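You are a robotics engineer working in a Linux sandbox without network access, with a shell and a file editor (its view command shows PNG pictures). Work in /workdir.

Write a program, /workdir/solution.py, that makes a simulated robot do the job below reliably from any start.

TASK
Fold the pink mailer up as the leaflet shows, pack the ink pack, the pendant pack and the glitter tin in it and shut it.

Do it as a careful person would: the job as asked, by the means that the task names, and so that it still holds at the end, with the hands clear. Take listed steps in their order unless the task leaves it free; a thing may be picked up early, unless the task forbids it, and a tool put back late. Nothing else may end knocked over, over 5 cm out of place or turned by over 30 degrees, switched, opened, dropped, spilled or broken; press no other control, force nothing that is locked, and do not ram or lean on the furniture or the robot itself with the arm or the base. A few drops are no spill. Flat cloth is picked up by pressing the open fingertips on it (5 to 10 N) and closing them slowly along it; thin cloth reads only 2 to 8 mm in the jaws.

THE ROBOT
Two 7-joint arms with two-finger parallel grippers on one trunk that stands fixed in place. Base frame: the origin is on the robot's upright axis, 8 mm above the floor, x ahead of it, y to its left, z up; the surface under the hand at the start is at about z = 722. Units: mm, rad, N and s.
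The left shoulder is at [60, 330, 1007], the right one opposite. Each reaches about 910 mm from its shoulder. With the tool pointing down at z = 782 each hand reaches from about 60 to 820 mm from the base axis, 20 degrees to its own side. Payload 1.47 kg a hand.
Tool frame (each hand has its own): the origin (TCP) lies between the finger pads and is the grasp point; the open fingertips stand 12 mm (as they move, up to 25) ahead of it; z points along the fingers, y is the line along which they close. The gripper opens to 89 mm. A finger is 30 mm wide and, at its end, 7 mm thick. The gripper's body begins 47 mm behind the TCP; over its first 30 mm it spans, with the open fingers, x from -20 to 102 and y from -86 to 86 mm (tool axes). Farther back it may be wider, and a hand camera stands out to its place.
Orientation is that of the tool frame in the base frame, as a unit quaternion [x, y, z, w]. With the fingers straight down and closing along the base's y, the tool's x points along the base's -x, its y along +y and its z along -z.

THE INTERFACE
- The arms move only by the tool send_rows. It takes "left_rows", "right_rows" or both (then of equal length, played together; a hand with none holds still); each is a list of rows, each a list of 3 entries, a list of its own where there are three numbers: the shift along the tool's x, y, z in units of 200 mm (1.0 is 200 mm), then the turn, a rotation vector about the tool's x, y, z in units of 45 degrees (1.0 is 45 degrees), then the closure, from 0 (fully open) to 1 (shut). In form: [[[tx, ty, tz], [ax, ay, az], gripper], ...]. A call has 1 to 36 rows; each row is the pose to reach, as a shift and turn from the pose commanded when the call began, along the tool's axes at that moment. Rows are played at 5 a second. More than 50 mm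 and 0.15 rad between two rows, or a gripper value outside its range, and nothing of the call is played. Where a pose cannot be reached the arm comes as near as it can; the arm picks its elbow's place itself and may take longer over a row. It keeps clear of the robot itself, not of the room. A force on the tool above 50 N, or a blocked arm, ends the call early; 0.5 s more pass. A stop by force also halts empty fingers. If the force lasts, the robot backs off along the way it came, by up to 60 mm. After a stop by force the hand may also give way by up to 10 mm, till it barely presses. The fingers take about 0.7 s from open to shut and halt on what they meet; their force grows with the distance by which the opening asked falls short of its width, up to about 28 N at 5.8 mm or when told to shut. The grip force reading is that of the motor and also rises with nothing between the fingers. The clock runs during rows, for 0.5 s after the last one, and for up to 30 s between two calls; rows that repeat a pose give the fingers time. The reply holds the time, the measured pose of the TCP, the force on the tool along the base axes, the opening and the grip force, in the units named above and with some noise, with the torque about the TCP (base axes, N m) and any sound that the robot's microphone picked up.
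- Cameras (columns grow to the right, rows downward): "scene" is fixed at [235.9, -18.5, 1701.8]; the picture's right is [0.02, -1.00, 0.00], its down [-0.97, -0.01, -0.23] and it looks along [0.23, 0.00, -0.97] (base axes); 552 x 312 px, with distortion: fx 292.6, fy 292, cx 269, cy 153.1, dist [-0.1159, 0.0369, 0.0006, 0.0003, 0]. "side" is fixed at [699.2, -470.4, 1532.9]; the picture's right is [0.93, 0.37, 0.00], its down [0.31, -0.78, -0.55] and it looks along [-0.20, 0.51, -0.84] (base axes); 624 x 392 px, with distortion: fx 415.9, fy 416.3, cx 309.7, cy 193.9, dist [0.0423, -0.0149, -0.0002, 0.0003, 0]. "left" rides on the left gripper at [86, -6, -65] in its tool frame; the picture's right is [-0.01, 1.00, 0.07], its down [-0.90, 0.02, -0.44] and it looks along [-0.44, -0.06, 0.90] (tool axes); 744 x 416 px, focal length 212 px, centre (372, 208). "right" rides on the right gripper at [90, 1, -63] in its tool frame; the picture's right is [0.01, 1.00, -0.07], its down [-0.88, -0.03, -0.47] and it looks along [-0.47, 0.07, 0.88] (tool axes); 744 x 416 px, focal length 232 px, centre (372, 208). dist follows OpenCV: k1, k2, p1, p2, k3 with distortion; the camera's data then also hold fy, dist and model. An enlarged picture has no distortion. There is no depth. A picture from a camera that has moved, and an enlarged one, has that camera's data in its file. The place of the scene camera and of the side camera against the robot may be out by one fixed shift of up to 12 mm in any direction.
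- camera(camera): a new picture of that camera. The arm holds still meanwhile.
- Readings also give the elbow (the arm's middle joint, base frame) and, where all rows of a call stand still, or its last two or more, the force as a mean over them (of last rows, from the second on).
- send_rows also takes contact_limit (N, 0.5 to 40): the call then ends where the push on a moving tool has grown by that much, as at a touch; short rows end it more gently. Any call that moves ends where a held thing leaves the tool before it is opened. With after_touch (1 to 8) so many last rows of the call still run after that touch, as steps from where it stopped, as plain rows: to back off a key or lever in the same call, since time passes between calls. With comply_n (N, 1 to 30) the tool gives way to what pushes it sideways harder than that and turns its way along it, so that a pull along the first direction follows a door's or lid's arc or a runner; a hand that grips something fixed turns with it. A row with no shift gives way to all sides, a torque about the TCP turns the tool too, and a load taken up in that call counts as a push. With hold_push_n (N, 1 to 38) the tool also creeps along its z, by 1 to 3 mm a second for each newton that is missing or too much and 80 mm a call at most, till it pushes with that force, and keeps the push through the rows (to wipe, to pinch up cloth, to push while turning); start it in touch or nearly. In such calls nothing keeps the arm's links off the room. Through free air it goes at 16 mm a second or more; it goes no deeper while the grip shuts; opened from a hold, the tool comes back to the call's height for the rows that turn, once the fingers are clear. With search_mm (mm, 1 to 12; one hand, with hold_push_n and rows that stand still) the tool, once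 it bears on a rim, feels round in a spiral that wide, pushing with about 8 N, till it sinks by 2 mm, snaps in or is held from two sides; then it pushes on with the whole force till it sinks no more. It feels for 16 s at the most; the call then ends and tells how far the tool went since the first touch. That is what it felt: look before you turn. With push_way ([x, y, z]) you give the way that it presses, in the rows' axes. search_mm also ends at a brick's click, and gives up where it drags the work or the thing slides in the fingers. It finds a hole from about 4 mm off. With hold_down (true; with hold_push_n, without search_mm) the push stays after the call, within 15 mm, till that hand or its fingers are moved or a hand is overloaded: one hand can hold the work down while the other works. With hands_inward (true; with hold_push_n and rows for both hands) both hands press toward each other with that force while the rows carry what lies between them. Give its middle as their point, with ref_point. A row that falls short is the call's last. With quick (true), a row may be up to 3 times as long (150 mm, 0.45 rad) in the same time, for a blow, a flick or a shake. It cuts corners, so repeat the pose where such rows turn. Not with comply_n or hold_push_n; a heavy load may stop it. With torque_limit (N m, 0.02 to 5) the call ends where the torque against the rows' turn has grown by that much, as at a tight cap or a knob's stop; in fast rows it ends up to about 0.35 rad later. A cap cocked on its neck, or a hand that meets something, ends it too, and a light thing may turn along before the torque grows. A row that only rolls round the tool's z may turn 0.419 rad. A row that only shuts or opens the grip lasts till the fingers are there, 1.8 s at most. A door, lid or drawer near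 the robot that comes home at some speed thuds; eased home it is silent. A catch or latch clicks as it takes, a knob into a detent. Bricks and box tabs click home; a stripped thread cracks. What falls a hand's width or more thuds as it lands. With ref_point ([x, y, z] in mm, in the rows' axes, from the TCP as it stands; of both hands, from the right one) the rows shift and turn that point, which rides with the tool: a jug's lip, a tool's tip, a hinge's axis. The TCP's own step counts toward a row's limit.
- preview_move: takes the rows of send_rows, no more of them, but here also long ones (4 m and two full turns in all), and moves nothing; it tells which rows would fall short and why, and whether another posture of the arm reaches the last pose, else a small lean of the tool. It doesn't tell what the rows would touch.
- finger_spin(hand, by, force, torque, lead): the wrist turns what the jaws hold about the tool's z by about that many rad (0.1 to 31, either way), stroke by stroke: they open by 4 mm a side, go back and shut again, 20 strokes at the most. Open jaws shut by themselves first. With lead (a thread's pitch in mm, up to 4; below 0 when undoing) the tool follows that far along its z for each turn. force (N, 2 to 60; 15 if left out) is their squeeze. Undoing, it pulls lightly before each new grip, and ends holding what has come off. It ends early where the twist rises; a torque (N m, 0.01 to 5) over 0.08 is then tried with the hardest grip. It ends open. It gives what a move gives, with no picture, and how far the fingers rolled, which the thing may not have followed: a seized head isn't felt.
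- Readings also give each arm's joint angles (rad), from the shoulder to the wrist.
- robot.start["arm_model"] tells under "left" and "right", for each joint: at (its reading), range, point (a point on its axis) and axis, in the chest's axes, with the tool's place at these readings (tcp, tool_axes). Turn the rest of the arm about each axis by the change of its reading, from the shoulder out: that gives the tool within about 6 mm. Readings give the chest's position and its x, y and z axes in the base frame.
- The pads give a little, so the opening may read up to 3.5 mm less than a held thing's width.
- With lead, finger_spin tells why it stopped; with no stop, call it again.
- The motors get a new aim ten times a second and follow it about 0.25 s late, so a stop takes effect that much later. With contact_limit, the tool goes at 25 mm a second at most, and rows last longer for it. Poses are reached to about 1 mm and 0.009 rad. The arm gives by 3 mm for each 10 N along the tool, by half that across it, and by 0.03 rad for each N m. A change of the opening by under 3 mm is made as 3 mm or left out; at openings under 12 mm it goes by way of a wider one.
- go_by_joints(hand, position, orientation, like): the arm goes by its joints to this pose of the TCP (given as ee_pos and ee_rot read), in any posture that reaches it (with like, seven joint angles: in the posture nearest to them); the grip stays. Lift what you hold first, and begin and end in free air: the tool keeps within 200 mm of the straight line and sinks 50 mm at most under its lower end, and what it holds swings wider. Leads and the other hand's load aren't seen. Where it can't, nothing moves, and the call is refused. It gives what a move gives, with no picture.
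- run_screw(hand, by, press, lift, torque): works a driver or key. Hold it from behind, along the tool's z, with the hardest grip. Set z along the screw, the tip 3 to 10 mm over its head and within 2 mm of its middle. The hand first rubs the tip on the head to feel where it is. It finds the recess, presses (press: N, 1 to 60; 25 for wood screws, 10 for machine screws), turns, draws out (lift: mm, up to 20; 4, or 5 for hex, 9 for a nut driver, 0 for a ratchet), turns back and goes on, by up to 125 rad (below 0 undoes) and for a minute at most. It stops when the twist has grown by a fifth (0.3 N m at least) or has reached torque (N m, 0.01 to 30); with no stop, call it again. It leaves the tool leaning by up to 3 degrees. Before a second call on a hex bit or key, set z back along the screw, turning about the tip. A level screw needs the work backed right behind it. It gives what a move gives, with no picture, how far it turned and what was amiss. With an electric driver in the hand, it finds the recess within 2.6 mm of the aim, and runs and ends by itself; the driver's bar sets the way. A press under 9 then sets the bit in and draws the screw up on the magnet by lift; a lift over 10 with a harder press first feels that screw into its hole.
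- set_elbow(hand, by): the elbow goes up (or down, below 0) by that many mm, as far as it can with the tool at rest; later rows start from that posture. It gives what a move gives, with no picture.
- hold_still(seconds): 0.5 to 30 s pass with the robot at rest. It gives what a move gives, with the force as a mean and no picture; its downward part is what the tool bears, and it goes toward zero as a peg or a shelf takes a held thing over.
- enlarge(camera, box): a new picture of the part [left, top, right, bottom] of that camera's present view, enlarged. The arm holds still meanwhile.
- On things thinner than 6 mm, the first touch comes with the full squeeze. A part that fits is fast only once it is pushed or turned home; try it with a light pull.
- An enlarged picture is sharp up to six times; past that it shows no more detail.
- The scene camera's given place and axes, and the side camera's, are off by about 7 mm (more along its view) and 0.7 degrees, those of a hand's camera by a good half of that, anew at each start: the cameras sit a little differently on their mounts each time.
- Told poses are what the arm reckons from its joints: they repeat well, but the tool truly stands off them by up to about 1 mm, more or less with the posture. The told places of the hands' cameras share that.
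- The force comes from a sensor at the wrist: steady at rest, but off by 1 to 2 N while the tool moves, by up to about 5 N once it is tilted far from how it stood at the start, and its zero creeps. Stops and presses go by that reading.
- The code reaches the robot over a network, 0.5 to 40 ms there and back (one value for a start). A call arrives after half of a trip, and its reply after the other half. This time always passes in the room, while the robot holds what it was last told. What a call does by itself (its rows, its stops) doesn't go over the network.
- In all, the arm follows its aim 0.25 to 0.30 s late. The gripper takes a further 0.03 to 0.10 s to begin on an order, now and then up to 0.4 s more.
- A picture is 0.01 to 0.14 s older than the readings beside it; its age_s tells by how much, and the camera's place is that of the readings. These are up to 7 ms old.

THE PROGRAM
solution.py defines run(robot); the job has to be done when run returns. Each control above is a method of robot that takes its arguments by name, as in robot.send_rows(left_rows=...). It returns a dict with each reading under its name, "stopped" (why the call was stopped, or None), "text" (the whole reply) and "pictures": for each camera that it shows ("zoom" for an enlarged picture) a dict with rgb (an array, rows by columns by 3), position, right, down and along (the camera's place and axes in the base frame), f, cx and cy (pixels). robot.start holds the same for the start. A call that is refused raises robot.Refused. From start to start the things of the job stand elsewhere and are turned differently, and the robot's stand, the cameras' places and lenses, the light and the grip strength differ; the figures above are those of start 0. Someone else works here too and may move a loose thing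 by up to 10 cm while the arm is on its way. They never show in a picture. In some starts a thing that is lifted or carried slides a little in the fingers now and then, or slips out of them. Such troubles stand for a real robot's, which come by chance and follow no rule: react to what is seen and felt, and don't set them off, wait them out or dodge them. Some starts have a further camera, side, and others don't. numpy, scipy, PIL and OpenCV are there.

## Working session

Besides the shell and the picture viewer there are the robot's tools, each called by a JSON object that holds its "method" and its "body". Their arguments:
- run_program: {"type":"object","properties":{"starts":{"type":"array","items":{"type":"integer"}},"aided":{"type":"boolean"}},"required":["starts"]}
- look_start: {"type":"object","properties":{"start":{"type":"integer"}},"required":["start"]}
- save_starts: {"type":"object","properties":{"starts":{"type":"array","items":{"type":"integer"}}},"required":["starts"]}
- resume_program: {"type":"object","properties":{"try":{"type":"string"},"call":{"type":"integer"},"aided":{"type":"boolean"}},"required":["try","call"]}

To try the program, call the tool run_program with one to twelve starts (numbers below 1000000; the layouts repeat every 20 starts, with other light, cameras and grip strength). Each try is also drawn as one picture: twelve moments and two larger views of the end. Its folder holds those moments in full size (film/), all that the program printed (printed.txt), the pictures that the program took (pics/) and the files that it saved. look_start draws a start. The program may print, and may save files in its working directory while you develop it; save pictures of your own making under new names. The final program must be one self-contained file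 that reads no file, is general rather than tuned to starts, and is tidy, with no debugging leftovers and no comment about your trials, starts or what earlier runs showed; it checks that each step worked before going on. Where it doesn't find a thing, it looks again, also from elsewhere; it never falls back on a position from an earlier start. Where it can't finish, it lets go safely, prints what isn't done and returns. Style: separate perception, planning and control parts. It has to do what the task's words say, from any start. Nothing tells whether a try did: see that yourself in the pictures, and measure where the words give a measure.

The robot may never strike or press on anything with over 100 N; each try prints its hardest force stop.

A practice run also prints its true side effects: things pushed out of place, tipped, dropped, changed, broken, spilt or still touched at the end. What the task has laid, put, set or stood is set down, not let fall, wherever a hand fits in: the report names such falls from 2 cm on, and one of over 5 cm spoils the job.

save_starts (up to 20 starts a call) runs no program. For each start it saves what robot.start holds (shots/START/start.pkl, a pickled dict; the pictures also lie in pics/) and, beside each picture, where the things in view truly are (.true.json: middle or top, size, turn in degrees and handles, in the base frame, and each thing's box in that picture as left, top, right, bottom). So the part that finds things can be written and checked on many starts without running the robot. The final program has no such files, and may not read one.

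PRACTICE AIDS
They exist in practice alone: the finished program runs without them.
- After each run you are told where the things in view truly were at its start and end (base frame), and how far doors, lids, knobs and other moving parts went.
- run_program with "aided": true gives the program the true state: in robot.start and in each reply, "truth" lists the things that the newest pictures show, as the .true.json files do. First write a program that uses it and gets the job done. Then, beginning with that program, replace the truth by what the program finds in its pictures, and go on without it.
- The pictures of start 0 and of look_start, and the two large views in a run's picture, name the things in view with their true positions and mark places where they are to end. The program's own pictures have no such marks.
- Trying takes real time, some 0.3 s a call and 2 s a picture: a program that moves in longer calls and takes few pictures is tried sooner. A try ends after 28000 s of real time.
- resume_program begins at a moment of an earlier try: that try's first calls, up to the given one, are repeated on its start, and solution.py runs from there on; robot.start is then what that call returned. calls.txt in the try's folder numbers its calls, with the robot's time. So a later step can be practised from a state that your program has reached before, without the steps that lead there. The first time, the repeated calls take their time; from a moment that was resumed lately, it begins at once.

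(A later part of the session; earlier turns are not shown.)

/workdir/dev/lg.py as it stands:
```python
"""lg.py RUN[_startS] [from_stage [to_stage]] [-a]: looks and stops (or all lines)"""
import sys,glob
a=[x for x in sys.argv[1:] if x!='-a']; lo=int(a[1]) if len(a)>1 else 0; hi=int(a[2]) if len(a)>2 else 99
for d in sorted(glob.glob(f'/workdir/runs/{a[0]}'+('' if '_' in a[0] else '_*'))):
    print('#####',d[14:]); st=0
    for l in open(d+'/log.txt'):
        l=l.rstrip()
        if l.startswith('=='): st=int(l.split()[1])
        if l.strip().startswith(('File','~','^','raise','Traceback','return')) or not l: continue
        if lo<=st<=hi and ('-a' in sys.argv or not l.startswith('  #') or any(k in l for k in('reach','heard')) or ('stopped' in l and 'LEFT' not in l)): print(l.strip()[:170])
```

```bash
cd /workdir; cat src/50_job.py
```

```text
# ======================================================================== the job

class Job:
    """The leaflet's steps. The lid points to the first hand's side, the front edge to the second's."""

    def __init__(self, robot):
        self.robot, self.rig = robot, Rig(robot)
        self.cameras = {name: Camera(name) for name in ("scene",) + HANDS}
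        self.first, self.second = self.rig.hands.values()
        self.locked = set()      # the creases that can't move any more

    def stages(self):
        return [("finding the blank", self.survey),
                ("raising the front wall", self.raise_front_wall),
                ("creasing the back wall", self.crease_back_wall),
                ("raising the back wall", self.raise_back_wall),
                ("folding the ears in", self.fold_ears),
                ("raising the side walls", self.raise_side_walls),
                ("locking the first side wall", self.lock_first_side),
                ("locking the second side wall", self.lock_second_side),
                ("packing the things", self.pack_things),
                ("bending the flap and the wings", self.bend_lid_flaps),
                ("shutting the lid", self.shut_lid)]

    # -------------------------------------------------------------------- looking

    @property
    def mailer(self):
        return self.rig.frame

    def view(self, name, points=None):
        """A new picture; with points, of the part that shows them."""
        whole = self.robot.start["pictures"][name]
        size = vec(*np.shape(whole["rgb"])[1::-1])
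        box = [0, 0, *size]
        if points is not None:
            pixels = View(self.cameras[name], whole).project(points)[0]
            box = [*(pixels.min(0) - 12).clip(0, size - 40), *(pixels.max(0) + 12).clip(40, size)]
        picture = self.robot.enlarge(camera=name, box=[int(edge) for edge in box])["pictures"]["zoom"]
        return View(self.cameras[name], picture, self.rig.bodies())

    def views(self, expected=None):
        outlines = self.mailer.outlines() + self.mailer.bent(expected or {}).outlines()
        return [self.view("scene", np.vstack(outlines))] + [self.view(name) for name in HANDS]

    def look(self, expected=None):
        """Finds the mailer anew; tells how its creases stand."""
        expected = expected or {}
        views = self.views(expected)
        found = track(views, self.mailer, expected, self.locked)
        if confidence(views, found) < 0.5:
            views.append(self.view("scene"))
            rough = sweep_for_mailer(views[-1], self.mailer.bent(expected), 130, self.mailer.yaw + steps(-36, 36, 3))[1]
            again = track(views, Mailer(rough.origin, rough.yaw, self.mailer.bends), expected, self.locked)
            found = max(found, again, key=lambda mailer: confidence(views, mailer))
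            if confidence(views, found) < 0.25:
                raise Trouble("the cameras don't show the mailer as it should stand")
        self.rig.frame = found
        return found.bends

    def insist(self, action, failure, tries=3):
        """Repeats an action till it tells that it worked."""
        if not any(action() for _ in range(tries)):
            raise Trouble(failure)

    def both(self, *poses):
        self.rig.move({self.first: poses, self.second: poses}, step=45, swing=8.5)

    def slide_mailer(self, hand, grip, forward, twist=0):
        self.rig.frame = Mailer(self.mailer.world(forward * U), self.mailer.yaw + twist, self.mailer.bends)
        hand.go(grip, step=6, swing=2)

    # -------------------------------------------------------------------- 1: the flat blank

    def survey(self):
        views = self.find_blank()
        if self.mailer.local(np.zeros(3))[1] < 0:
            self.first, self.second = self.second, self.first
        probe, holder = standing(15, 20, lean(90)), self.first
        self.rig.move({holder.other: rolling(0, -180), holder: [moved(probe, w=w) for w in (150, 80, 25)]}, 45, 8.5)
        if not holder.touch(moved(probe, w=-20), 4):
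            raise Trouble("the table is not where the cameras show it")
        height = holder.reached.tip[2] - CARD
        self.rig.frame = calibrate(views, Mailer(self.mailer.origin + W * height, self.mailer.yaw), 0.05)
        holder.rise(40)

    def find_blank(self):
        """Gives views of the blank from several places; looks again if they don't agree on it."""
        self.rig.frame = Mailer((self.first.aim.tip + self.second.aim.tip) / 2 - W * 270, 0)
        views = [self.view(name) for name in HANDS]
        for hand in self.rig.hands.values():
            hand.take_posture(hand.about_trunk(STANDBY))
        for _ in range(3):
            self.glimpse_blank(self.view("scene"))
            self.both(moved(resting(0), w=50))
            middle = [self.view(name) for name in self.cameras]
            self.both(resting())
            views += middle + [self.view(name) for name in self.cameras]
            if self.glimpse_blank(views[-3]):
                views.append(self.view("scene", np.vstack(self.mailer.outlines())))
                learn_colours([views[-4], *middle[1:]], self.mailer)
                found = calibrate(views, self.mailer, 30)
                if min(confidence([view], found) for view in views[2:]) > 0.4:
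                    self.rig.frame = found
                    return views
            self.both(*(moved(pose, w=50) for pose in rolling(70, -60)))
            views = [self.view(name) for name in HANDS]
        raise Trouble("the cameras don't show the blank")

    def glimpse_blank(self, view):
        score, seen = sweep_for_mailer(view, self.mailer, 300, steps(-60, 60, 2))
        if score > 0.1:
            self.rig.frame = seen
        return score > 0.1

    # -------------------------------------------------------------------- 2: front and back walls

    def pin(self, hand, pose, force, brace=0):
        """Holds the card down, and again if it has been moved meanwhile."""
        def attempt():
            hand.pin(pose, force, brace)
            self.look()
            if np.linalg.norm(hand.reached.tip - pose.tip) < 12:
                return True
            hand.rise(90)
            return False
        self.insist(attempt, "the card could not be held down")

    def raise_front_wall(self):
        hand, helper = self.second, self.first
        self.pin(helper, standing(15, 20, lean(90, 22), OPEN), 32, 4)
        hand.go(edge_pose(-1, -10, 50, 0, 0))
        self.look()
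        self.insist(lambda: self.lift_front_edge(hand), "the front edge could not be lifted", 5)
        hand.go(moved(hand.pose, v=70, w=50), *rolling(-180, 0), swing=8.5)
        helper.rise(30)
        helper.go(moved(helper.pose, w=60), resting(0))
        hand, helper = helper, hand
        self.pin(helper, standing(35, 68, lean(90, 25)), 32, 4)
        self.insist(lambda: self.push_front_wall(hand), "the front wall does not stay up")
        hand.go(moved(hand.pose, u=-5, v=15, w=50), at(-50, 170, 140, lean(0, 10, 5)))
        helper.rise(100)
        self.both(resting())

    def lift_front_edge(self, hand):
        start = edge_pose(-1, -4, -2.5, -2, 4)
        hand.go(moved(start, w=28), moved(start, w=6))
        hand.go(start, step=2)
        pose = start
        while -hand.force[0] < 7 + 0.5 * max(0, hand.force[2]) and pose.tip[0] < start.tip[0] + 18:
            pose = moved(pose, u=1.5, w=-0.5 * (hand.force[2] < 5))
            hand.go(pose, step=1)
        edge = hand.reached.tip[0] - start.tip[0] - 4
        drag, slip, rise = edge_lift(edge, pose.tip[0] - hand.reached.tip[0])
        hand.go(*drag, *slip, step=2, swing=1.8)
        hand.go(*rise, step=5)
        hand.go(*(moved(pose, u=-3) for pose in rise[::-2]), edge_pose(1, -8, 8, 0, 0), edge_pose(1, -12, 50, 0, 0))
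        return self.look({"front": 21})["front"] > 14

    def push_front_wall(self, hand):
        path = [front_wall_push(angle) for angle in steps(max(14, self.mailer.bends["front"] - 8), 148, 8)]
        hand.go(moved(path[0], u=-18, w=70), moved(path[0], u=-18, w=20), moved(path[0], u=-16), moved(path[0], u=-16))
        hand.go(*path, step=9)
        hand.go(*(front_wall_push(angle) for angle in steps(140, 50, 15)))
        return self.look({"front": 80, "left front ear": -9, "right front ear": -9})["front"] > 62

    def grip_front_wall(self, hand):
        def attempt():
            above, low = around_front_wall(self.mailer.bends["front"])
            hand.go(above, low)
            hand.go(moved(FRONT_GRIP, u=-1.5, gap=18), *[FRONT_GRIP] * 3, moved(FRONT_GRIP, w=-2))
            self.look({"front": 90})
            if 1.5 < hand.reached.gap < 6 and np.linalg.norm(hand.reached.tip - FRONT_GRIP.tip) < 12:
                return True
            self.leave_front_wall(hand)
            return False
        self.insist(attempt, "the front wall could not be gripped")

    def leave_front_wall(self, hand, rests_at=71):
        hand.go(*[moved(hand.pose, u=-2, gap=44)] * 2)
        hand.go(*around_front_wall(rests_at)[::-1])
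        self.look({"front": rests_at})

    def crease_back_wall(self):
        hand, helper = self.second, self.first

        def attempt():
            self.pin(helper, standing(108, 60, lean(90, 20, -12)), 28)
            self.grip_front_wall(hand)
            hand.go(*(floor_swing(angle) for angle in [*steps(5, 82, 5), *steps(75, 40, 7)]))
            helper.rise(30)
            helper.go(at(120, 90, 100, helper.pose.axes), at(120, 250, 170, helper.pose.axes), resting())
            hand.go(*(floor_swing(angle) for angle in steps(35, 0, 5)))
            return self.look({"back": 27})["back"] > 12
        self.insist(attempt, "the back wall does not take a crease", 1)
        distance = self.mailer.origin[0]
        self.slide_mailer(hand, FRONT_GRIP, np.clip(np.clip(distance, *WORKING_DISTANCE) - distance, -70, 25))
        self.leave_front_wall(hand)

    def raise_back_wall(self):
        hand, helper = self.first, self.second
        hold = standing(0, 215, lean(90, 25), OPEN)
        helper.go(at(-60, 100, 125, hold.axes), moved(hold, w=115))
        self.pin(helper, hold, 20)

        def attempt():
            slope = self.mailer.bends["back"] + 0.65 * self.mailer.bends["lid"]
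            path = [lid_sweep(angle) for angle in steps(slope, 161, 4)]
            hand.go(moved(path[0], u=30, v=60, back=90), moved(path[0], u=20, back=60), moved(path[0], u=18))
            hand.go(*path, step=16)
            hand.go(*(lid_sweep(angle) for angle in steps(150, 56, 7)))
            hand.go(moved(hand.pose, v=70, back=60), resting())
            return self.look({"back": 67, "lid": 0})["back"] > 58
        self.insist(attempt, "the back wall does not stay up")
        helper.rise(115)

    # -------------------------------------------------------------------- 3: ears

    def fold_ears(self):
        for hand in (self.first, self.second):
            self.grip_front_wall(hand.other)
            self.insist(lambda: self.fold_back_ear(hand), "a back ear does not stay in")
            self.insist(lambda: self.fold_front_ear(hand), "a front ear does not stay in")
            if hand is self.first:
                self.leave_front_wall(self.second)
                self.second.go(at(0, 220, 130, lean(90, 25)))

    def fold_back_ear(self, hand):
        ear = f"{hand.name} back ear"
        path = [back_ear_sweep(angle, self.mailer.bends["back"]) for angle in steps(0, 172, 10)]
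        if self.mailer.bends[ear] < 45:
            hand.go(at(125, 240, 130, lean(70, 25), 0), at(125, 200, 80, path[0].axes), at(125, 152, 28, path[0].axes), *path[:4], step=25)
        else:
            hand.go(moved(path[4], back=90))
        hand.go(*path[4:], step=14)
        hand.go(*path[-2:6:-1], step=14)
        hand.go(moved(hand.pose, back=30), at(0, 190, 120, lean(70, 18)))
        return self.look({ear: 86})[ear] > 76

    def fold_front_ear(self, hand):
        ear = f"{hand.name} front ear"
        path = [front_ear_sweep(angle) for angle in steps(self.mailer.bends[ear] - 22, 172, 10)]
        hand.go(moved(path[0], v=10, w=68), path[0])
        hand.go(*path, step=14)
        hand.go(*(front_ear_sweep(angle) for angle in steps(160, 85, 15)), step=14)
        hand.go(moved(hand.pose, v=20, w=80), at(-10, 190, 140, lean(70, 18)))
        return self.look({ear: 87})[ear] > 76

    # -------------------------------------------------------------------- 4: outer side walls

    def raise_side_walls(self):
        excess = self.mailer.yaw - np.clip(self.mailer.yaw, -WORKING_YAW, WORKING_YAW)
        if excess:
            self.second.go(resting())
            self.slide_mailer(self.first, FRONT_GRIP, 0, -excess)
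            self.look()
        self.crease_side(self.second)
        self.second.go(at(-60, 170, 140, lean(90, 20)))
        self.leave_front_wall(self.first)
        self.first.go(resting())
        self.grip_front_wall(self.second)
        self.crease_side(self.first)

    def crease_side(self, hand):
        helper, wall = hand.other, f"{hand.name} outer"

        def attempt():
            grip, under = moved(FRONT_GRIP, w=-2), side_raise(12)
            hand.go(at(15, 295, 90, lean(0, 20, -20), 0))
            helper.go(tilted(grip), step=5, swing=1.5)
            hand.go(moved(under, v=35), under)
            helper.go(grip, step=5, swing=1.5)
            hand.go(*(side_raise(angle) for angle in steps(15, 95, 4)))
            hand.go(*(side_raise(angle) for angle in steps(88, 28, 10)), moved(side_raise(28), v=30, w=15),
                    resting(0))
            return self.look({wall: 41})[wall] > 25
        self.insist(attempt, "a side wall does not take a crease")

    # -------------------------------------------------------------------- 5: inner side walls

    def lock_first_side(self):
        hand, helper = self.first, self.second
        self.leave_front_wall(helper)
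        helper.go(on_ears(112, OPEN, -10), on_ears(84, OPEN))
        helper.go(*(on_ears(*pair) for pair in ((75, OPEN), (71, 87), (68, 80), (65, 73), (63, 66), (62, 66))), step=1.5)
        helper.press(12)
        self.look({"front": 90, "back": 90})
        self.start_roll(hand)
        helper.go(on_ears(66, 66, -2), step=2)
        self.finish_roll(hand)
        self.grip_side_wall(hand)
        helper.rise(30)
        helper.go(moved(helper.pose, u=-30, w=30, gap=20), at(-30, 220, 150, lean(45, 15, 10)), resting(0, 0))

    def lock_second_side(self):
        self.look({"front": 88, "back": 88})
        self.start_roll(self.second)
        self.finish_roll(self.second)
        self.both(*[moved(SIDE_HOLD, gap=35)] * 2)
        self.both(OVER_SIDE, resting(0))
        bends = self.look({f"{name} outer": 88 for name in HANDS})
        if min(bends[f"{name} outer"] for name in HANDS) < 82:
            raise Trouble("a side wall does not stay locked")
        self.locked = set(PANELS) - {"floor", *carried_by("lid")}
        self.rig.frame = self.mailer.bent(dict.fromkeys(self.locked, 89.5))

    def start_roll(self, hand):
        first = max(12, self.mailer.bends[f"{hand.name} outer"] - 12)
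        hand.go(at(15, 275, 110, lean(0, 20, -20), 0), moved(side_raise(first), v=20, w=10), side_raise(first))
        hand.go(*(side_raise(angle) for angle in steps(first, 90, 7)))
        hand.go(*(side_roll(angle) for angle in steps(10, 60, 5)), step=4, swing=2)

    def finish_roll(self, hand):
        hand.go(*(side_roll(angle) for angle in steps(70, 175, 5)), step=4, swing=2)
        self.rig.clicks = 0
        for _ in range(3):
            self.insist(lambda: self.pinch_side_wall(hand), "an inner wall's tabs do not reach their slots", 6)
            hand.go(*[moved(side_pinch(SIDE_WALL, 13), w=0.5)] * 2)
            hand.go(moved(SIDE_GRIP, gap=13), step=4)
            hand.go(*[moved(SIDE_GRIP, gap=10)] * 3)
            hand.touch(moved(SIDE_GRIP, w=-21, gap=10), 28)      # the palm presses the wall home
            hand.go(moved(SIDE_GRIP, w=-6, gap=10), *[moved(SIDE_GRIP, gap=35)] * 2)
            if self.rig.clicks >= 2:
                break
        self.rig.frame = self.mailer.bent({f"{hand.name} {name}": 90 for name in ("outer", "ledge", "inner")})
        self.look()

    @staticmethod
    def pinch_side_wall(hand):
        hand.go(*(side_pinch(width, 0) for width in (20, 13, 11, 11)))
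        if hand.reached.gap < 11:
            return True
        hand.go(*(side_pinch(width, width) for width in (30, 36, 36)))
        return False

    @staticmethod
    def grip_side_wall(hand):
        hand.go(moved(SIDE_HOLD, gap=35), moved(SIDE_HOLD, gap=15), SIDE_HOLD, SIDE_HOLD)
        if not 6 < hand.reached.gap < 13:
            raise Trouble("the side wall could not be gripped")

    # -------------------------------------------------------------------- packing

    def pack_things(self):
        for thing in THINGS:
            is_in = False
            for attempt in range(8):
                table, sightings = self.find_things(thing)
                seen = sightings.pop(thing, None)
                if self.mailer.contains(seen.foot) if seen else is_in:
                    break
                if not seen or attempt == 7:
                    raise Trouble(f"the {thing.name} could not be " + ("packed" if seen else "found"))
                is_in = self.pack(thing, seen, sightings, table)

    def find_things(self, wanted):
        """Looks from one place after another till the wanted thing shows; gives a view of the table and all sightings."""
        views = []
        for hand in self.rig.hands.values():
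            hand.unwind()
        for lookout in LOOKOUTS:
            self.both(lookout)
            if not views:
                self.look()
            views.append(self.view("scene", self.mailer.world(raised(rectangle(-150, 560, -480, 450), 0))))
            views += [self.view(name) for name in HANDS]
            sightings = {thing: spot_thing(views, thing, self.mailer.world((120, 0, 0)), 450, 3) for thing in THINGS}
            if sightings[wanted].score >= SURE:
                break
        if lookout is not LOOKOUTS[0]:
            self.both(*LOOKOUTS[1::-1])
        return views[0], {thing: seen for thing, seen in sightings.items() if seen.score >= SURE}

    def pack(self, thing, seen, others, table):
        hand = self.rig.hands["left" if self.mailer.local(seen.foot)[1] > 0 else "right"]
        neighbours = [(hand.locate(other)[0], np.hypot(kind.length, kind.width) / 2) for kind, other in others.items()]
        roll, forward = choose_grasp(thing, *hand.locate(seen), hand.shoulder, BLANK.bent(self.mailer.bends), neighbours,
                                     lambda points: table.clutter(self.mailer.world(points @ hand.mirror)))
        is_in = (self.pick_up(hand, thing, seen, roll, forward) and self.bring_alongside(hand, thing, forward)
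                 and self.set_in(hand, thing))
        u, _, w = hand.pose.tip
        hand.go(moved(hand.pose, w=(OVER_WINGS if u > FLOOR_U else 120) - w), resting(0, OPEN))
        return is_in

    def pick_up(self, hand, thing, seen, roll, forward):
        place = hand.locate(seen)[0]
        turning = turning_place(place[0])
        hand.go(holding(*turning, OVER_WINGS, 0, OPEN), *(holding(*turning, 120, angle) for angle in steps(0, roll, 60)),
                over_thing(thing, place, 55, roll, forward))
        for height in (22, 0):
            before, seen = seen, spot_thing([self.view(hand.name)], thing, seen.foot, 60, 1)
            if seen.score < SURE or np.linalg.norm(seen.foot - before.foot) > 8 + height:
                break
            place, yaw = hand.locate(seen)
            roll += wrap(yaw - roll, thing.period) * (thing.period > 45)
            if hand.touch(over_thing(thing, place, height, roll, forward, thing.width + 24), 5):
                break
        else:
            hand.go(*(moved(hand.pose, gap=gap) for gap in (thing.width + 8, *[thing.width - 12] * 3)))
        hand.go(holding(*hand.pose.tip[:2], 28, roll, forward=forward), step=15)
        hand.go(*(holding(*turning, 28, angle, forward=forward) for angle in steps(roll, 0, 60)))
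        return hand.is_holding

    def bring_alongside(self, hand, thing, forward):
        """Carries the thing to the mailer's side; sets it down if it doesn't lie right in the jaws for packing."""
        hand.go(holding(20, LANE, 28, forward=forward), holding(-20, 215, 28, forward=forward))
        if forward == CARRY_LEAN:
            self.look()
            foot = hand.to_base(at(BERTHS[thing.name].overhang - 20, 215, 28, hand.pose.axes)).tip
            seen = spot_thing([self.view(hand.name)], thing, foot, 40, 1)
            if np.linalg.norm(seen.foot - foot) < 12 and abs(hand.reached.gap - thing.width) < 8:
                return True
        hand.set_down()
        hand.go(moved(hand.pose, w=40))
        return False

    def set_in(self, hand, thing):
        berth = BERTHS[thing.name]
        v = berth.side * SIDE[hand.name] * (BERTH_V - thing.width / 2)
        hand.go(holding(-26, 200, 40), holding(-26, 175, 86), holding(-26, v, 86),
                holding(berth.u, v, 60), holding(berth.u, v, 32))
        is_held = hand.is_holding
        if is_held:
            hand.set_down()
            if berth.pushed_back:
                hand.go(on_floor(-50, v, None), *[on_floor(-50, v, 24)] * 3, step=6)
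                self.insist(lambda: self.push_back(hand, v), f"the {thing.name} does not slide to the back")
            hand.go(holding(berth.u, v, 6), holding(berth.u, v, 28), step=15)
        hand.go(holding(-26, v, 40), holding(-28, v, 100))
        return is_held

    def push_back(self, hand, v):
        """Tells whether the fingers got to the end of the push, as they don't if the mailer slides along."""
        hand.go(on_floor(-10, v, 24), step=6)
        self.look()
        return hand.reached.tip[0] > -15

    # -------------------------------------------------------------------- 6: tuck flap and wings

    def bend_lid_flaps(self):
        hand, helper = self.second, self.first
        self.look()
        helper.go(OVER_SIDE)
        self.grip_side_wall(helper)
        self.slide_mailer(helper, SIDE_HOLD, 30, -np.clip(self.mailer.yaw, -24, 24))      # makes room for both arms
        self.insist(lambda: self.bend_flap(hand), "the tuck flap does not take a crease")
        self.insist(lambda: self.sweep_wing(hand), "a wing does not take a crease")
        self.insist(lambda: self.square_wing(hand), "a wing does not stay square")
        helper.go(*[moved(SIDE_HOLD, gap=35)] * 2)
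        helper.go(OVER_SIDE, at(-20, 210, 150, lean(45, 30, 10)))
        self.grip_front_wall(hand)
        self.insist(lambda: self.sweep_wing(helper), "a wing does not take a crease")

    def bend_flap(self, hand):
        hand.go(at(0, 220, 200, lean(45, 30, 10)), moved(flap_fork(0, 36), back=110))
        bends = self.look()
        first, lid = bends["flap"], 180 - bends["back"] - bends["lid"]
        hand.go(moved(flap_fork(first, 36, lid), back=70), flap_fork(first, 36, lid))
        hand.go(*(flap_fork(angle, 6.2, lid) for angle in [first, first, *steps(first, 132, 5)]))
        hand.go(*(flap_fork(angle, 6.2, lid) for angle in steps(125, 65, 10)), *[flap_fork(65, 36, lid)] * 2)
        hand.go(moved(flap_fork(65, 36, lid), back=130), at(40, 230, 190, lean(90, 55)))
        return self.look({"flap": 67})["flap"] > 50

    def sweep_wing(self, hand):
        wing = f"{hand.name} wing"
        path = [wing_sweep(angle) for angle in steps(-20, 120, 10)]
        hand.go(moved(path[0], v=75, w=25), path[0])
        hand.go(*path, step=9)
        hand.go(at(35, 160, 140, path[-1].axes), at(35, 200, 170, path[-1].axes))
        return self.look({wing: 56})[wing] > 35

    def square_wing(self, hand):
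        wing = f"{hand.name} wing"
        self.pinch_wing(hand, 65, 70)
        self.robot.hold_still(seconds=4)
        hand.go(wing_pinch(68, 45, along=70), step=6)
        hand.go(wing_pinch(165, 55, along=70), at(-40, 190, 150, lean(90, 20)))
        return self.look({wing: 95})[wing] > 74

    @staticmethod
    def pinch_wing(hand, v, along):
        hand.go(*(wing_pinch(depth, 48, along=along) for depth in (175, 160)))
        hand.go(wing_pinch(80, 48, along=along), wing_pinch(v, 45, along=along), step=12)
        hand.go(wing_pinch(v, 25, along=along), *[wing_pinch(v, 12, along=along)] * 2, step=4)

    # -------------------------------------------------------------------- 7: the lid

    def shut_lid(self):
        hand, carrier = self.second, self.first

        def carried(slope):
            return wing_pinch(73, 12, slope)

        self.pinch_wing(carrier, 73, 86)
        self.rig.frame = self.mailer.bent({f"{carrier.name} wing": 172})
        self.leave_front_wall(hand, 89)
        hand.go(at(-60, 200, 240, lean(90, 15), OPEN))
        carrier.go(*(carried(slope) for slope in steps(90, 40, 5)), step=9)
        self.look({"lid": 50})
        start = flap_tuck(40, 50, OPEN)
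        hand.go(moved(start, w=50), start)
        hand.go(*(flap_tuck(40, bend, ramp(bend, (67, OPEN), (113, 76))) for bend in steps(60, 113, 10)), step=4)
        slopes = steps(38, 21, 2)
        self.rig.move({hand: [flap_tuck(slope, 113, 76) for slope in slopes], carrier: [carried(slope) for slope in slopes]})
        carrier.go(*[wing_pinch(73, 16, 21)] * 3)
        carrier.go(wing_pinch(150, 16, 21, 110), step=10)
        hand.go(lid_press(20, 62, 84), lid_press(10, 68, OPEN), lid_press(3, 72, OPEN), step=3)
        hand.touch(moved(lid_press(0, 72, OPEN), w=-8), 15)
        hand.rise(70)
        self.both(resting())
        self.rig.frame = self.mailer.bent({"flap": 89, f"{carrier.name} wing": 100})
        if self.look({"lid": 91})["lid"] < 85:
            raise Trouble("the lid does not stay shut")


def run(robot):
    job = Job(robot)
    stages = job.stages()
    for index, (name, stage) in enumerate(stages):
        try:
            stage()
        except (Trouble, robot.Refused) as trouble:
            for hand in job.rig.hands.values():
                with suppress(Trouble, robot.Refused):
                    hand.withdraw()
            print(f"Stopped while {name}: {trouble}.")
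            print("Not done:", ", ".join(name for name, _ in stages[index:]))
            return
    print("The mailer is folded, packed and shut.")
```

```bash
cd /workdir; cat src/00_base.py src/30_planning.py
```

```text
"""Folds the pink mailer as its leaflet shows, packs three things in it and shuts it.

Parts: geometry, models, perception, planning, control, the job.
Lengths are in mm and angles in degrees. Most places are given in the mailer's frame: the origin
lies on the table under the middle of its floor, u points to the lid, v to the left and w up.
"""
import re
from collections import namedtuple
from contextlib import suppress
from itertools import combinations

import cv2
import numpy as np
from scipy.spatial.transform import Rotation

# ======================================================================== geometry

U, V, W = np.eye(3)
HANDS = ("left", "right")
SIDE = {"left": 1, "right": -1}
OTHER = {"left": "right", "right": "left"}


class Trouble(Exception):
    """A step did not go as planned."""


def vec(*values):
    return np.array(values, float)


def sin(angle):
    return np.sin(np.radians(angle))


def cos(angle):
    return np.cos(np.radians(angle))


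def wrap(angle, period=360):
    return (angle + period / 2) % period - period / 2


def bearing(way):
    return np.degrees(np.arctan2(way[1], way[0]))


def steps(first, last, size):
    """Evenly spaced values from first to last, at most size apart."""
    return np.linspace(first, last, int(np.ceil(abs(last - first) / size)) + 1)


def turn(axis, angle):
    """The rotation about a unit axis."""
    x, y, z = axis
    cross = np.array([[0, -z, y], [z, 0, -x], [-y, x, 0]], float)
    return np.eye(3) + sin(angle) * cross + (1 - cos(angle)) * cross @ cross


def rectangle(u0, u1, v0, v1):
    return [(u0, v0), (u1, v0), (u1, v1), (u0, v1)]


def raised(outline, height):
    """Plane points as points in space at one height."""
    return np.c_[np.asarray(outline, float), np.full(len(outline), float(height))]
# ======================================================================== planning
# Poses are planned for the left hand in the mailer's frame; the right hand plays them mirrored.
# The tip is where the fingertips would be if the jaws were shut. A gap of None keeps the jaws.

Pose = namedtuple("Pose", "tip axes gap")
BLANK = Mailer((0, 0, 0), 0)
SIDE_WALL = 9.6              # thickness of a finished side wall
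SIDE_FACE = FLOOR_V + CARD / 2
WORKING_DISTANCE = (400, 430)    # from the robot to the mailer's floor, so that the arms reach all of it
WORKING_YAW = 15

# These two are given in the base frame: out of the scene camera's way, and in line with the forearm.
STANDBY = Pose(vec(400, 310, 1010), np.diag((1.0, -1, -1)), None)
STRAIGHT_WRIST = Pose(vec(540, 300, 1070), turn(V, -58) @ STANDBY.axes, None)
POSTURE = [1.0, -0.35, -0.55, 2.1, -0.15, 1.3, 0.5]      # elbow up, and room to roll either way


def lean(roll, out=0, forward=0):
    """Fingers down with the camera at the back (roll 0), outward (90) or in front (-180), then leant."""
    return turn(V, -forward) @ turn(U, -out) @ turn(W, roll) @ np.diag((1.0, -1, -1))


def at(u, v, w, axes, gap=None):
    return Pose(vec(u, v, w), axes, gap)


def moved(pose, u=0, v=0, w=0, back=0, gap=None):
    return Pose(pose.tip + (u, v, w) - pose.axes[:, 2] * back, pose.axes, pose.gap if gap is None else gap)


def swung(pose, pivot, axis, angle):
    swing = turn(axis, angle)
    return Pose(pivot + swing @ (pose.tip - pivot), swing @ pose.axes, pose.gap)


def by_finger(point, axes, gap, way):
    """Puts the end of the finger that lies toward way at the point."""
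    across = axes[:, 1] * np.sign(axes[:, 1] @ way)
    return Pose(point - across * gap / 2 + axes[:, 2] * setback(gap), axes, gap)


def standing(u, v, axes, gap=0):
    """Stands the lowest corners of the fingertips on flat card."""
    corners = np.array([(x, y * (gap / 2 + 6), -setback(gap)) for x in (-15, 15) for y in (-1, 1)]) @ axes.T
    return Pose(vec(u, v, CARD) - corners[corners[:, 2] < corners[:, 2].min() + 1].mean(0), axes, gap)


def spot(panel, u, v, bends):
    """Where a point of the blank lies with these bends, and the way its outer face looks."""
    axes, shift = BLANK.bent(bends).frames()[panel]
    return shift + axes @ (u, v, CARD / 2), -axes[:, 2]


def pushing(point, normal, axes):
    """Lays the shut fingertips against a panel's outer face."""
    x, y, z = normal @ axes
    thickness = max(abs(x) * FINGER + abs(y) * 6, abs(x) * 8 + abs(y) * 13 + z * 10)
    return Pose(point + normal * (thickness + CARD / 2), axes, 0)


def ramp(value, *pairs):
    """Interpolates between (value, result) pairs."""
    return np.interp(value, *zip(*pairs))


def resting(roll=70, gap=None):
    """Clear of the mailer and with a good view of it."""
    return at(-10, 240, 190, lean(roll, ramp(roll, (0, 0), (70, 18)), ramp(roll, (-90, 0), (0, 15), (70, 0))), gap)


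def rolling(first, last):
    return [resting(roll) for roll in steps(first, last, 90)]


def edge_pose(finger, inward, height, tilt, yaw):
    """Open jaws with the narrow side of one finger (-1 the far one, 1 the near one) at the front edge."""
    axes = turn(W, yaw) @ lean(-180, tilt)
    corner = axes @ lean(-180).T @ (FINGER, finger * 47.5, setback(OPEN))
    return Pose(vec(inward - 139, 20 + finger * 47.5, height) - corner, axes, OPEN)


def edge_lift(edge, push):
    """The far finger drags the edge up till the near one can slip under it; then both raise it."""
    def inward(height, share=1.0):
        return edge + push * share + WALL - np.sqrt(WALL ** 2 - height ** 2)

    drag = [edge_pose(-1, inward(height), height, height * 0.7 - 2, 4) for height in steps(0, 12, 1)]
    slip = [edge_pose(-1, inward(12), 12, 6.4, 0), edge_pose(1, inward(12), 1.4, 6.4, -3),
            edge_pose(1, inward(14), 3, 0, -3), edge_pose(1, inward(14), 3, 0, 0)]
    rise = [edge_pose(1, inward(WALL * sin(angle), 0.5), WALL * sin(angle) - 11, 0, 0) for angle in steps(20, 60, 4)]
    return drag, slip, rise


def front_wall_push(angle):
    reach = ramp(angle, (20, 62), (70, 52))
    point, normal = spot("front", -FLOOR_U - reach, 25, {"front": angle})
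    return Pose(point + normal * CARD / 2 - (15, 0, 4), lean(0, 10, 15), 0)


FRONT_GRIP = at(-FLOOR_U, 45, 38, lean(90, 20), 0)


def around_front_wall(angle):
    """Open jaws above the front wall, and down on both sides of it."""
    low = moved(FRONT_GRIP, u=-52 * cos(angle), gap=44)
    return [moved(low, v=25, w=70), low]


def floor_swing(angle):
    """The gripped front wall carries the floor up round the back crease."""
    tilt = turn(V, angle / 5)
    crease = vec(FLOOR_U - 2 * FLOOR_U * cos(angle), FRONT_GRIP.tip[1], CARD / 2 + 2 * FLOOR_U * sin(angle))
    return Pose(crease + tilt @ W * (FRONT_GRIP.tip[2] - CARD / 2), tilt @ FRONT_GRIP.axes, 0)


def lid_sweep(angle):
    """The side of the fingers pushes the wing's far edge; then their tip slides down to the back wall."""
    reach, v, out, forward = (ramp(angle, (100, first), (128, last)) for first, last in ((158, 58), (108, 40), (35, 10), (0, -15)))
    axes = lean(90, out, forward)
    if angle < 90:
        return Pose(spot("lid", FLOOR_U + 198, 107, {"back": angle})[0] + (13, 0, -32), axes, 0)
    return pushing(*spot("lid", FLOOR_U + reach, v, {"back": angle}), axes)


def back_ear_sweep(angle, wall):
    bends = {"back": ramp(angle, (40, 85), (100, wall)), "left back ear": angle}
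    axes = lean(70, ramp(angle, (70, 37), (125, 12)), ramp(angle, (10, 0), (60, 15), (100, 15), (130, 12)))
    return pushing(*spot("left back ear", FLOOR_U + ramp(angle, (0, 24), (90, 20), (150, 14)), EAR_V + 42, bends), axes)


def front_ear_sweep(angle):
    return pushing(*spot("left front ear", -FLOOR_U - 35, EAR_V + 40, {"front": 90, "left front ear": angle}), lean(60, 10))


def tilted(grip):
    """From a grip on the mailer: lifts its far side off the table."""
    return moved(swung(grip, V * FLOOR_V, U, -7), w=12)


def side_raise(angle):
    """Shut fingers under the far end of the side flap, the wrist off the shoulder and the camera off the wing."""
    u, out, forward = (ramp(angle, (35, first), (80, last)) for first, last in ((15, -25), (32, 42), (-20, 18)))
    axes, reach, wedge = lean(0, out, forward), 128, 90 - out - angle
    point, normal = spot("left inner", u, FLOOR_V + reach, {"left outer": angle})
    point += normal * (CARD / 2 + max(0, (141 - reach) * sin(wedge) / cos(wedge)))
    point += axes[:, 2] * 10 + axes[:, 1] * 13 * np.sign(axes[:, 1] @ normal)
    return moved(Pose(point, axes, 0), back=max(0, (point[2] - 11) / axes[2, 2]))


def inner_finger_at(v, w, gap, out=0):
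    axes = lean(0, out, 18)
    return by_finger(vec(-22, v, w + 15 * abs(axes[2, 0])), axes, gap, -V)


def side_roll(angle):
    """One finger rolls the inner wall over by this angle while the other backs the outer wall."""
    ledge = min(95, max(angle / 2, angle - 14))
    reach, out = ramp(angle, (90, 50), (150, 56)), ramp(angle, (40, 42), (90, 25), (130, 0))
    off = CARD / 2 + max(0, 6 * cos(angle + out))
    v = FLOOR_V - LEDGE * sin(ledge) - reach * sin(angle) + off * cos(angle)
    w = RIM + LEDGE * cos(ledge) + reach * cos(angle) + off * sin(angle)
    if angle < 70:
        return inner_finger_at(v, w, ramp(angle, (0, 0), (50, 65), (70, 72)), out)
    return inner_finger_at(v, w, (SIDE_FACE + ramp(angle, (85, 8), (110, 1), (180, 0)) - v) / cos(out), out)


def side_pinch(width, gap):
    return moved(inner_finger_at(SIDE_FACE - width, 19, width), gap=gap)


SIDE_GRIP = at(-3, SIDE_FACE - SIDE_WALL / 2, 26, lean(0, 0, 27), 0)
SIDE_HOLD = at(-16, SIDE_FACE - SIDE_WALL / 2, 34, lean(0, 0, 20), 0)
OVER_SIDE = moved(SIDE_HOLD, u=-10, w=65, gap=35)


def on_ears(height, gap, u=0):
    """Open fingertips on the top edges of one side's ears: pressing them stands both walls up."""
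    return at(u, 112, height - setback(gap), lean(90), gap)


def flap_fork(angle, gap, lid=90):
    """Jaws from the side round the tuck flap; lid is the lid's slope."""
    crease = vec(FLOOR_U + 2.4 - LID * cos(lid), 0, RIM + LID * sin(lid))
    return swung(Pose(crease + (0, 68, 30), lean(90, 75), gap), crease, V, lid - 90 - angle)


def wing_sweep(angle):
    point, normal = spot("left wing", FLOOR_U + WALL + 62, WING_V + 42, {"back": 90, "left wing": angle})
    point += U * ramp(angle, (0, 3.6), (20, -6.4), (90, 3.6))
    return pushing(point, normal, lean(90, 58, ramp(angle, (0, -20), (50, 0))))


def wing_pinch(v, width, slope=91, along=86):
    """Jaws from the side round the lid and its folded wing."""
    upright = at(74.3 + ramp(width, (25, 0), (45, 3)) - width / 2, v, RIM + along, lean(90, 68), width)
    return swung(upright, vec(FLOOR_U + 0.4, 0, RIM), V, slope - 91)


def over_lid(point, gap, forward, way):
    return by_finger(point + turn(V, -forward) @ W * 15 * sin(10), lean(90, 10, forward), gap, way)


def flap_tuck(slope, bend, gap):
    """The front finger bends the tuck flap in while the back finger lies on the lid."""
    point, normal = spot("flap", FLOOR_U + WALL + LID + 36, -10, {"back": 90, "lid": 90 - slope, "flap": bend})
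    return over_lid(point + normal * CARD / 2 + U * 1.8, gap, 26 - slope, -U)


def lid_press(slope, along, gap):
    """The back finger on the lid."""
    point, normal = spot("lid", FLOOR_U + WALL + along, -10, {"back": 90, "lid": 90 - slope})
    return over_lid(point + normal * CARD / 2 + U * 1.8, gap, slope / 5, U)


# Where the fingers set a thing down, on which side, and how far its middle lies behind them.
# The lid keeps the hand from the back, so the pendant pack is pushed there to make room for the tin.
Berth = namedtuple("Berth", "u side overhang pushed_back")
BERTHS = {"ink pack": Berth(-18, -1, 13, False), "pendant pack": Berth(-18, 1, 12, True),
          "glitter tin": Berth(-28, 1, 0, False)}
BERTH_V = 59                 # how far out a thing's side can lie with the hand between the walls
CARRY_LEAN = 16              # keeps the camera off the lid
LANE = 245                   # a hand passes the wings this far out
OVER_WINGS = 170             # and this high if its jaws are open
LOOKOUTS = (resting(0, OPEN), at(110, 290, 200, lean(0, 0, 40)), at(240, 240, 200, lean(0, 0, 30)))


def turning_place(u):
    """Where a hand may roll without meeting a wing: behind the lid or before it."""
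    return vec(170 if u > FLOOR_U else -20, LANE)


def holding(u, v, floor, roll=0, gap=None, forward=CARRY_LEAN):
    """Jaws round a thing whose foot is at that height."""
    return at(u, v, floor + 1 + FINGER * sin(forward), turn(W, roll) @ lean(0, 0, forward), gap)


def on_floor(u, v, gap):
    """Fingers just above the mailer's floor, leant so as to clear both the front wall and the lid."""
    return holding(u, v, CARD + 4, 0, gap, ramp(u, (-50, 0), (-10, 19)))


def over_thing(thing, place, floor, roll, forward, gap=None):
    return holding(*(place - BERTHS[thing.name].overhang * vec(cos(roll), sin(roll))), floor, roll, gap, forward)


def overreach(pose, shoulder):
    """By how much the pose would stretch the arm too far."""
    x, y, z = (pose.tip - shoulder) @ pose.axes
    return max(0, np.hypot(np.hypot(x, y) - WRIST[0], z - WRIST[1]) - ARM)


def choose_grasp(thing, place, yaw, shoulder, mailer, neighbours, clutter):
    """The roll within the wrist's range and the lean at which a thing is best picked up."""
    gap = thing.width + 24
    hand = np.vstack([block_points(block, 12) for block in hand_blocks(gap)])
    camera = block_points((60, 135, -45, 45, -130, -70), 12)
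    rolls = bearing(shoulder[:2] - place) % 360 - vec(345, 45)

    def cost(grasp):
        roll, forward = grasp
        pose = over_thing(thing, place, 0, np.clip(roll, *rolls), forward)
        points = hand @ pose.axes.T + pose.tip
        way = vec(*(turning_place(place[0]) - place), 0)
        room = min(mailer.distance(points + W * 35 * (share > 0) + way * share).min() for share in (0, 0.3, 0.6))
        low = points[points[:, 2] < THING_HEIGHT + 3, :2]
        for middle, radius in neighbours:
            room = min(room, np.linalg.norm(low - middle, axis=1).min() - radius + 8)
        return (40 * max(0, 15 - room) + 30 * abs(roll - np.clip(roll, *rolls)) + 40 * overreach(pose, shoulder)
                + 400 * clutter(camera @ pose.axes.T + pose.tip) + 350 * (forward != CARRY_LEAN) + 0.2 * abs(roll))

    roll, forward = min(((roll, forward) for roll in np.arange(yaw % thing.period - 360, 360, thing.period)
                         for forward in (CARRY_LEAN, 0, -12) if rolls[0] - 60 < roll < rolls[1] + 60), key=cost)
    return float(np.clip(roll, *rolls)), forward
```

```bash
cd /workdir; cat src/40_control.py; python3 dev/lg.py 049_start58 4 4 -a | tail -40
```

```text
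# ======================================================================== control

class Hand:
    """One arm, commanded in the mailer's frame with v toward its own side."""

    def __init__(self, rig, name):
        self.rig, self.name, self.mirror = rig, name, np.diag((1.0, SIDE[name], 1))
        self.aim = self.measured()

    def reading(self, name):
        return self.rig.readings[f"{self.name}_{name}"]

    def measured(self):
        axes = Rotation.from_quat(self.reading("ee_rot")).as_matrix()
        return Pose(self.reading("ee_pos") + axes[:, 2] * TIP, axes, float(np.clip(self.reading("finger_gap"), 0, OPEN)))

    def to_base(self, pose):
        frame = self.rig.frame
        return Pose(frame.world(self.mirror @ pose.tip), frame.axes @ self.mirror @ pose.axes @ self.mirror, pose.gap)

    def to_own(self, pose):
        frame = self.rig.frame
        return Pose(self.mirror @ frame.local(pose.tip), self.mirror @ frame.axes.T @ pose.axes @ self.mirror, pose.gap)

    def locate(self, sighting):
        """A seen thing's place and turn."""
        frame = self.rig.frame
        return (self.mirror @ frame.local(sighting.foot))[:2], (sighting.yaw - frame.yaw) * SIDE[self.name]

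    def route(self, poses):
        """The poses in the base frame, each with its gap."""
        route = [self.aim]
        for pose in poses:
            route.append(self.to_base(pose._replace(gap=route[-1].gap) if pose.gap is None else pose))
        return route[1:]

    @property
    def pose(self):
        return self.to_own(self.aim)

    @property
    def reached(self):
        return self.to_own(self.measured())

    @property
    def force(self):
        return self.mirror @ self.rig.frame.axes.T @ self.reading("wrist_force")

    @property
    def is_holding(self):
        """Whether one of the things keeps the jaws apart."""
        return self.reached.gap > max(30, self.aim.gap + 4)

    @property
    def shoulder(self):
        start = self.rig.robot.start
        return self.mirror @ self.rig.frame.local(np.add(start["chest position"], start["arm_model"][self.name]["point"][0]))

    @property
    def other(self):
        return self.rig.hands[OTHER[self.name]]

    def trust_reading(self, share=1.0):
        """Takes the measured pose as the commanded one, as the robot does after a stop."""
        self.aim = between(self.aim, self.measured()._replace(gap=self.aim.gap), share)

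    def go(self, *poses, **options):
        return self.rig.move({self: poses}, **options)

    def touch(self, pose, force):
        """Feels its way to the pose; tells whether it met something."""
        return self.go(pose, step=2, contact_limit=force)

    def press(self, force, poses=None):
        """Pushes straight down, and goes on doing so while the other hand works."""
        down = -self.aim.axes[2]
        self.go(*(poses or [self.pose] * 3), hold_push_n=force, hold_down=True, push_way=down.tolist())

    def pin(self, pose, force, brace=0):
        """Presses the card on the table without dragging it sideways."""
        self.go(moved(pose, w=20), moved(pose, w=1))
        self.press(force)
        ease = (self.force - U * brace) / 2
        self.press(force, [moved(self.pose, *ease[:2] * share) for share in (0.5, 1, 1)])

    def rise(self, height):
        self.trust_reading()
        top = moved(self.pose, w=height)
        self.go(moved(self.pose, w=22), step=8)
        self.trust_reading()
        self.go(top)

    def set_down(self):
        """Lowers a held thing till it stands, and eases the jaws off it."""
        self.touch(moved(self.pose, w=2 - self.pose.tip[2]), 3)
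        self.go(*[moved(self.pose, gap=self.reached.gap + 6)] * 2)

    def about_trunk(self, pose):
        """A pose that is given in the base frame, with y toward the hand's own side."""
        return self.to_own(Pose(self.mirror @ pose.tip, self.mirror @ pose.axes @ self.mirror, pose.gap))

    def take_posture(self, pose):
        """Goes to the pose by the joints, in the posture for which all moves are planned."""
        for shift in (0, 40, -40):
            goal = self.to_base(moved(pose, u=shift, w=abs(shift)))
            with suppress(self.rig.robot.Refused):
                self.rig.readings = self.rig.robot.go_by_joints(
                    hand=self.name, position=(goal.tip - goal.axes[:, 2] * TIP).tolist(),
                    orientation=Rotation.from_matrix(goal.axes).as_quat().tolist(), like=POSTURE)
                self.trust_reading()
                return
        self.go(pose)

    def unwind(self):
        """Turns a wrist back that has flipped over, since that shortens the arm's reach."""
        if self.reading("joint angles")[5] < 0:
            self.go(moved(self.pose, w=120), self.about_trunk(STRAIGHT_WRIST))
            self.take_posture(self.pose)
            self.go(moved(resting(0), w=120))

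    def withdraw(self):
        """Lets go of whatever is held and backs away."""
        self.trust_reading()
        if self.is_holding:
            self.set_down()
        self.go(*[moved(self.pose, gap=min(OPEN, self.reached.gap + 12))] * 2)
        self.go(moved(self.pose, back=110), step=15)


def between(first, last, share):
    twist = Rotation.from_matrix(first.axes.T @ last.axes).as_rotvec()
    return Pose(first.tip + (last.tip - first.tip) * share, first.axes @ Rotation.from_rotvec(twist * share).as_matrix(),
                first.gap + (last.gap - first.gap) * share)


def change(first, last):
    """The TCP's shift and turn from one pose to another, in the first one's axes."""
    shift = last.tip - first.tip - (last.axes[:, 2] - first.axes[:, 2]) * TIP
    return first.axes.T @ shift, Rotation.from_matrix(first.axes.T @ last.axes).as_rotvec(degrees=True)


def spaced(firsts, goals, step, swing):
    """Rows that lead hands from their first poses through the goals, within these limits a row."""
    rows = []
    for lasts in goals:
        count = max(int(np.max(np.linalg.norm(change(*ends), axis=1) / (step, swing))) + 1 for ends in zip(firsts, lasts))
        rows += [[between(*ends, (i + 1) / count) for ends in zip(firsts, lasts)] for i in range(count)]
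        firsts = lasts
    return rows


def as_row(origin, pose):
    shift, twist = change(origin, pose)
    return [(shift / 200).tolist(), (twist / 45).tolist(), float(np.clip(1 - pose.gap / OPEN, 0, 1))]


class Rig:
    """Both arms."""
    ROWS = 36

    def __init__(self, robot):
        self.robot, self.readings, self.frame = robot, robot.start, BLANK
        self.hands = {name: Hand(self, name) for name in HANDS}
        self.clicks = 0

    def bodies(self):
        """The hands as convex bodies in the base frame."""
        poses = [hand.measured() for hand in self.hands.values()]
        return [block_points(block) @ pose.axes.T + pose.tip for pose in poses for block in hand_blocks(pose.gap)]

    def move(self, paths, step=40, swing=8, **options):
        """Leads hands through equally many poses each; tells whether a touch ended that early."""
        hands, elbow_shifts = list(paths), [(True, 250), (False, 250), (True, -90)]
        rows = list(zip(*(hand.route(poses) for hand, poses in paths.items())))
        while rows:
            rows = spaced([hand.aim for hand in hands], rows, step, swing)
            played = self.play(hands, rows[:self.ROWS], options, elbow_shifts)
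            if played is None:
                return True
            rows = rows[played:]
        return False

    def play(self, hands, rows, options, elbow_shifts):
        """Sends one call; tells how many of its rows are done, or None after a wanted touch."""
        gaps, repeated = [hand.aim.gap for hand in hands], bool(self.readings["stopped"])
        reply = self.readings = self.robot.send_rows(**options, **{
            f"{hand.name}_rows": [as_row(hand.aim, pose) for pose in poses] for hand, poses in zip(hands, zip(*rows))})
        self.clicks += reply["text"].partition("heard")[2].count("click")
        stop = reply["stopped"] or ""
        short = re.search(r"(left|right) hand out of reach.*", reply["text"])
        row = re.search(r"row (\d+)", stop or (short[0] if short else ""))
        played = min(int(row[1]), len(rows)) if row else len(rows)
        for hand, poses, gap in zip(hands, zip(*rows[:played]), gaps):
            hand.aim = poses[-1]
            if "hold_push_n" in options or max(pose.gap for pose in poses) > gap + 1:
                hand.trust_reading()
            elif np.linalg.norm(hand.force) < 3:
                hand.trust_reading(0.5)
        if stop:
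            for hand in self.hands.values():
                hand.trust_reading()
            if "held thing left" in stop:      # springy card does that; the steps check their grips
                return played if repeated else played - 1
            if "contact_limit" in options:
                return None
            raise Trouble(stop)
        if short:
            self.hands[short[1]].trust_reading()
            if not elbow_shifts:
                raise Trouble(short[0])
            own, shift = elbow_shifts.pop(0)
            with suppress(self.robot.Refused):
                self.readings = self.robot.set_elbow(hand=short[1] if own else OTHER[short[1]], by=shift)
            return played - 1
        return played
##### 049_start58
== 4 folding the ears in call 110 t=149.8 first=right
#111 grip_front_wall l -90,45,38 F -0,1,0 gap 44.1
#112 grip_front_wall l -71,45,39 e 0.3,-0.0,3.3 F -3,-1,9 gap 3.3
#115 LOOK grip_front_wall c0.84 414,78,726 -35.8 err -1.1,0.7 0.2 FW=84/90 BW=66/66
#116 fold_back_ear r 67,154,23 F 2,0,2 oF -3,-1,9
#117 fold_back_ear r 62,70,21 F -1,0,1 oF -2,-0,8
#118 fold_back_ear r 44,141,29 F 1,-1,0 oF -2,0,7
#119 fold_back_ear r 0,190,120 F 0,-0,-0 oF -2,-1,6
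#122 LOOK fold_back_ear c0.89 416,78,726 -35.7 err 0.6,0.9 0.3 BW=61/60 RBE=85/83
#124 fold_front_ear r -90,155,106 e 13.0,15.5,69.5 F 0,-1,0 oF -2,1,8  right hand out of reach, approached as far as the arm can: row 3 (row 3: joint 1 at its end (1 is a
#126 fold_front_ear r -91,155,107 e 12.1,15.1,70.7 F 0,-1,0 oF -3,1,8  right hand out of reach, approached as far as the arm can: row 1 (row 1: joint 1 at its end (1 is a
#128 fold_front_ear r -91,154,107 e 12.1,14.1,70.3 F 1,-1,-0 oF -2,1,8  right hand out of reach, approached as far as the arm can: row 1 (row 1: joint 1 at its end (1 is 
#129 fold_front_ear r -92,153,107 e 11.3,13.6,70.2 F 0,-1,-0 oF -2,1,8  right hand out of reach, approached as far as the arm can: row 1 (row 1: joint 1 at its end (1 is 
ne 879, in go
played = self.play(hands, rows[:self.ROWS], options, elbow_shifts)
try: return _f(self,hands,rows,options,es)
<run_path>.Trouble: right hand out of reach, approached as far as the arm can: row 1 (row 1: joint 1 at its end (1 is at the shoulder); short by 12.0 mm and 0.035 rad)
#130  l -72,45,39 F -1,0,1 gap 14.7
#131  l -73,82,139 e -1.1,-0.0,-3.3 F 0,0,-0 gap 14.7
#132  r -92,153,107 F 0,-0,-0 gap 12.0
#133  r -91,175,215 F 0,-0,0 gap 12.0
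```

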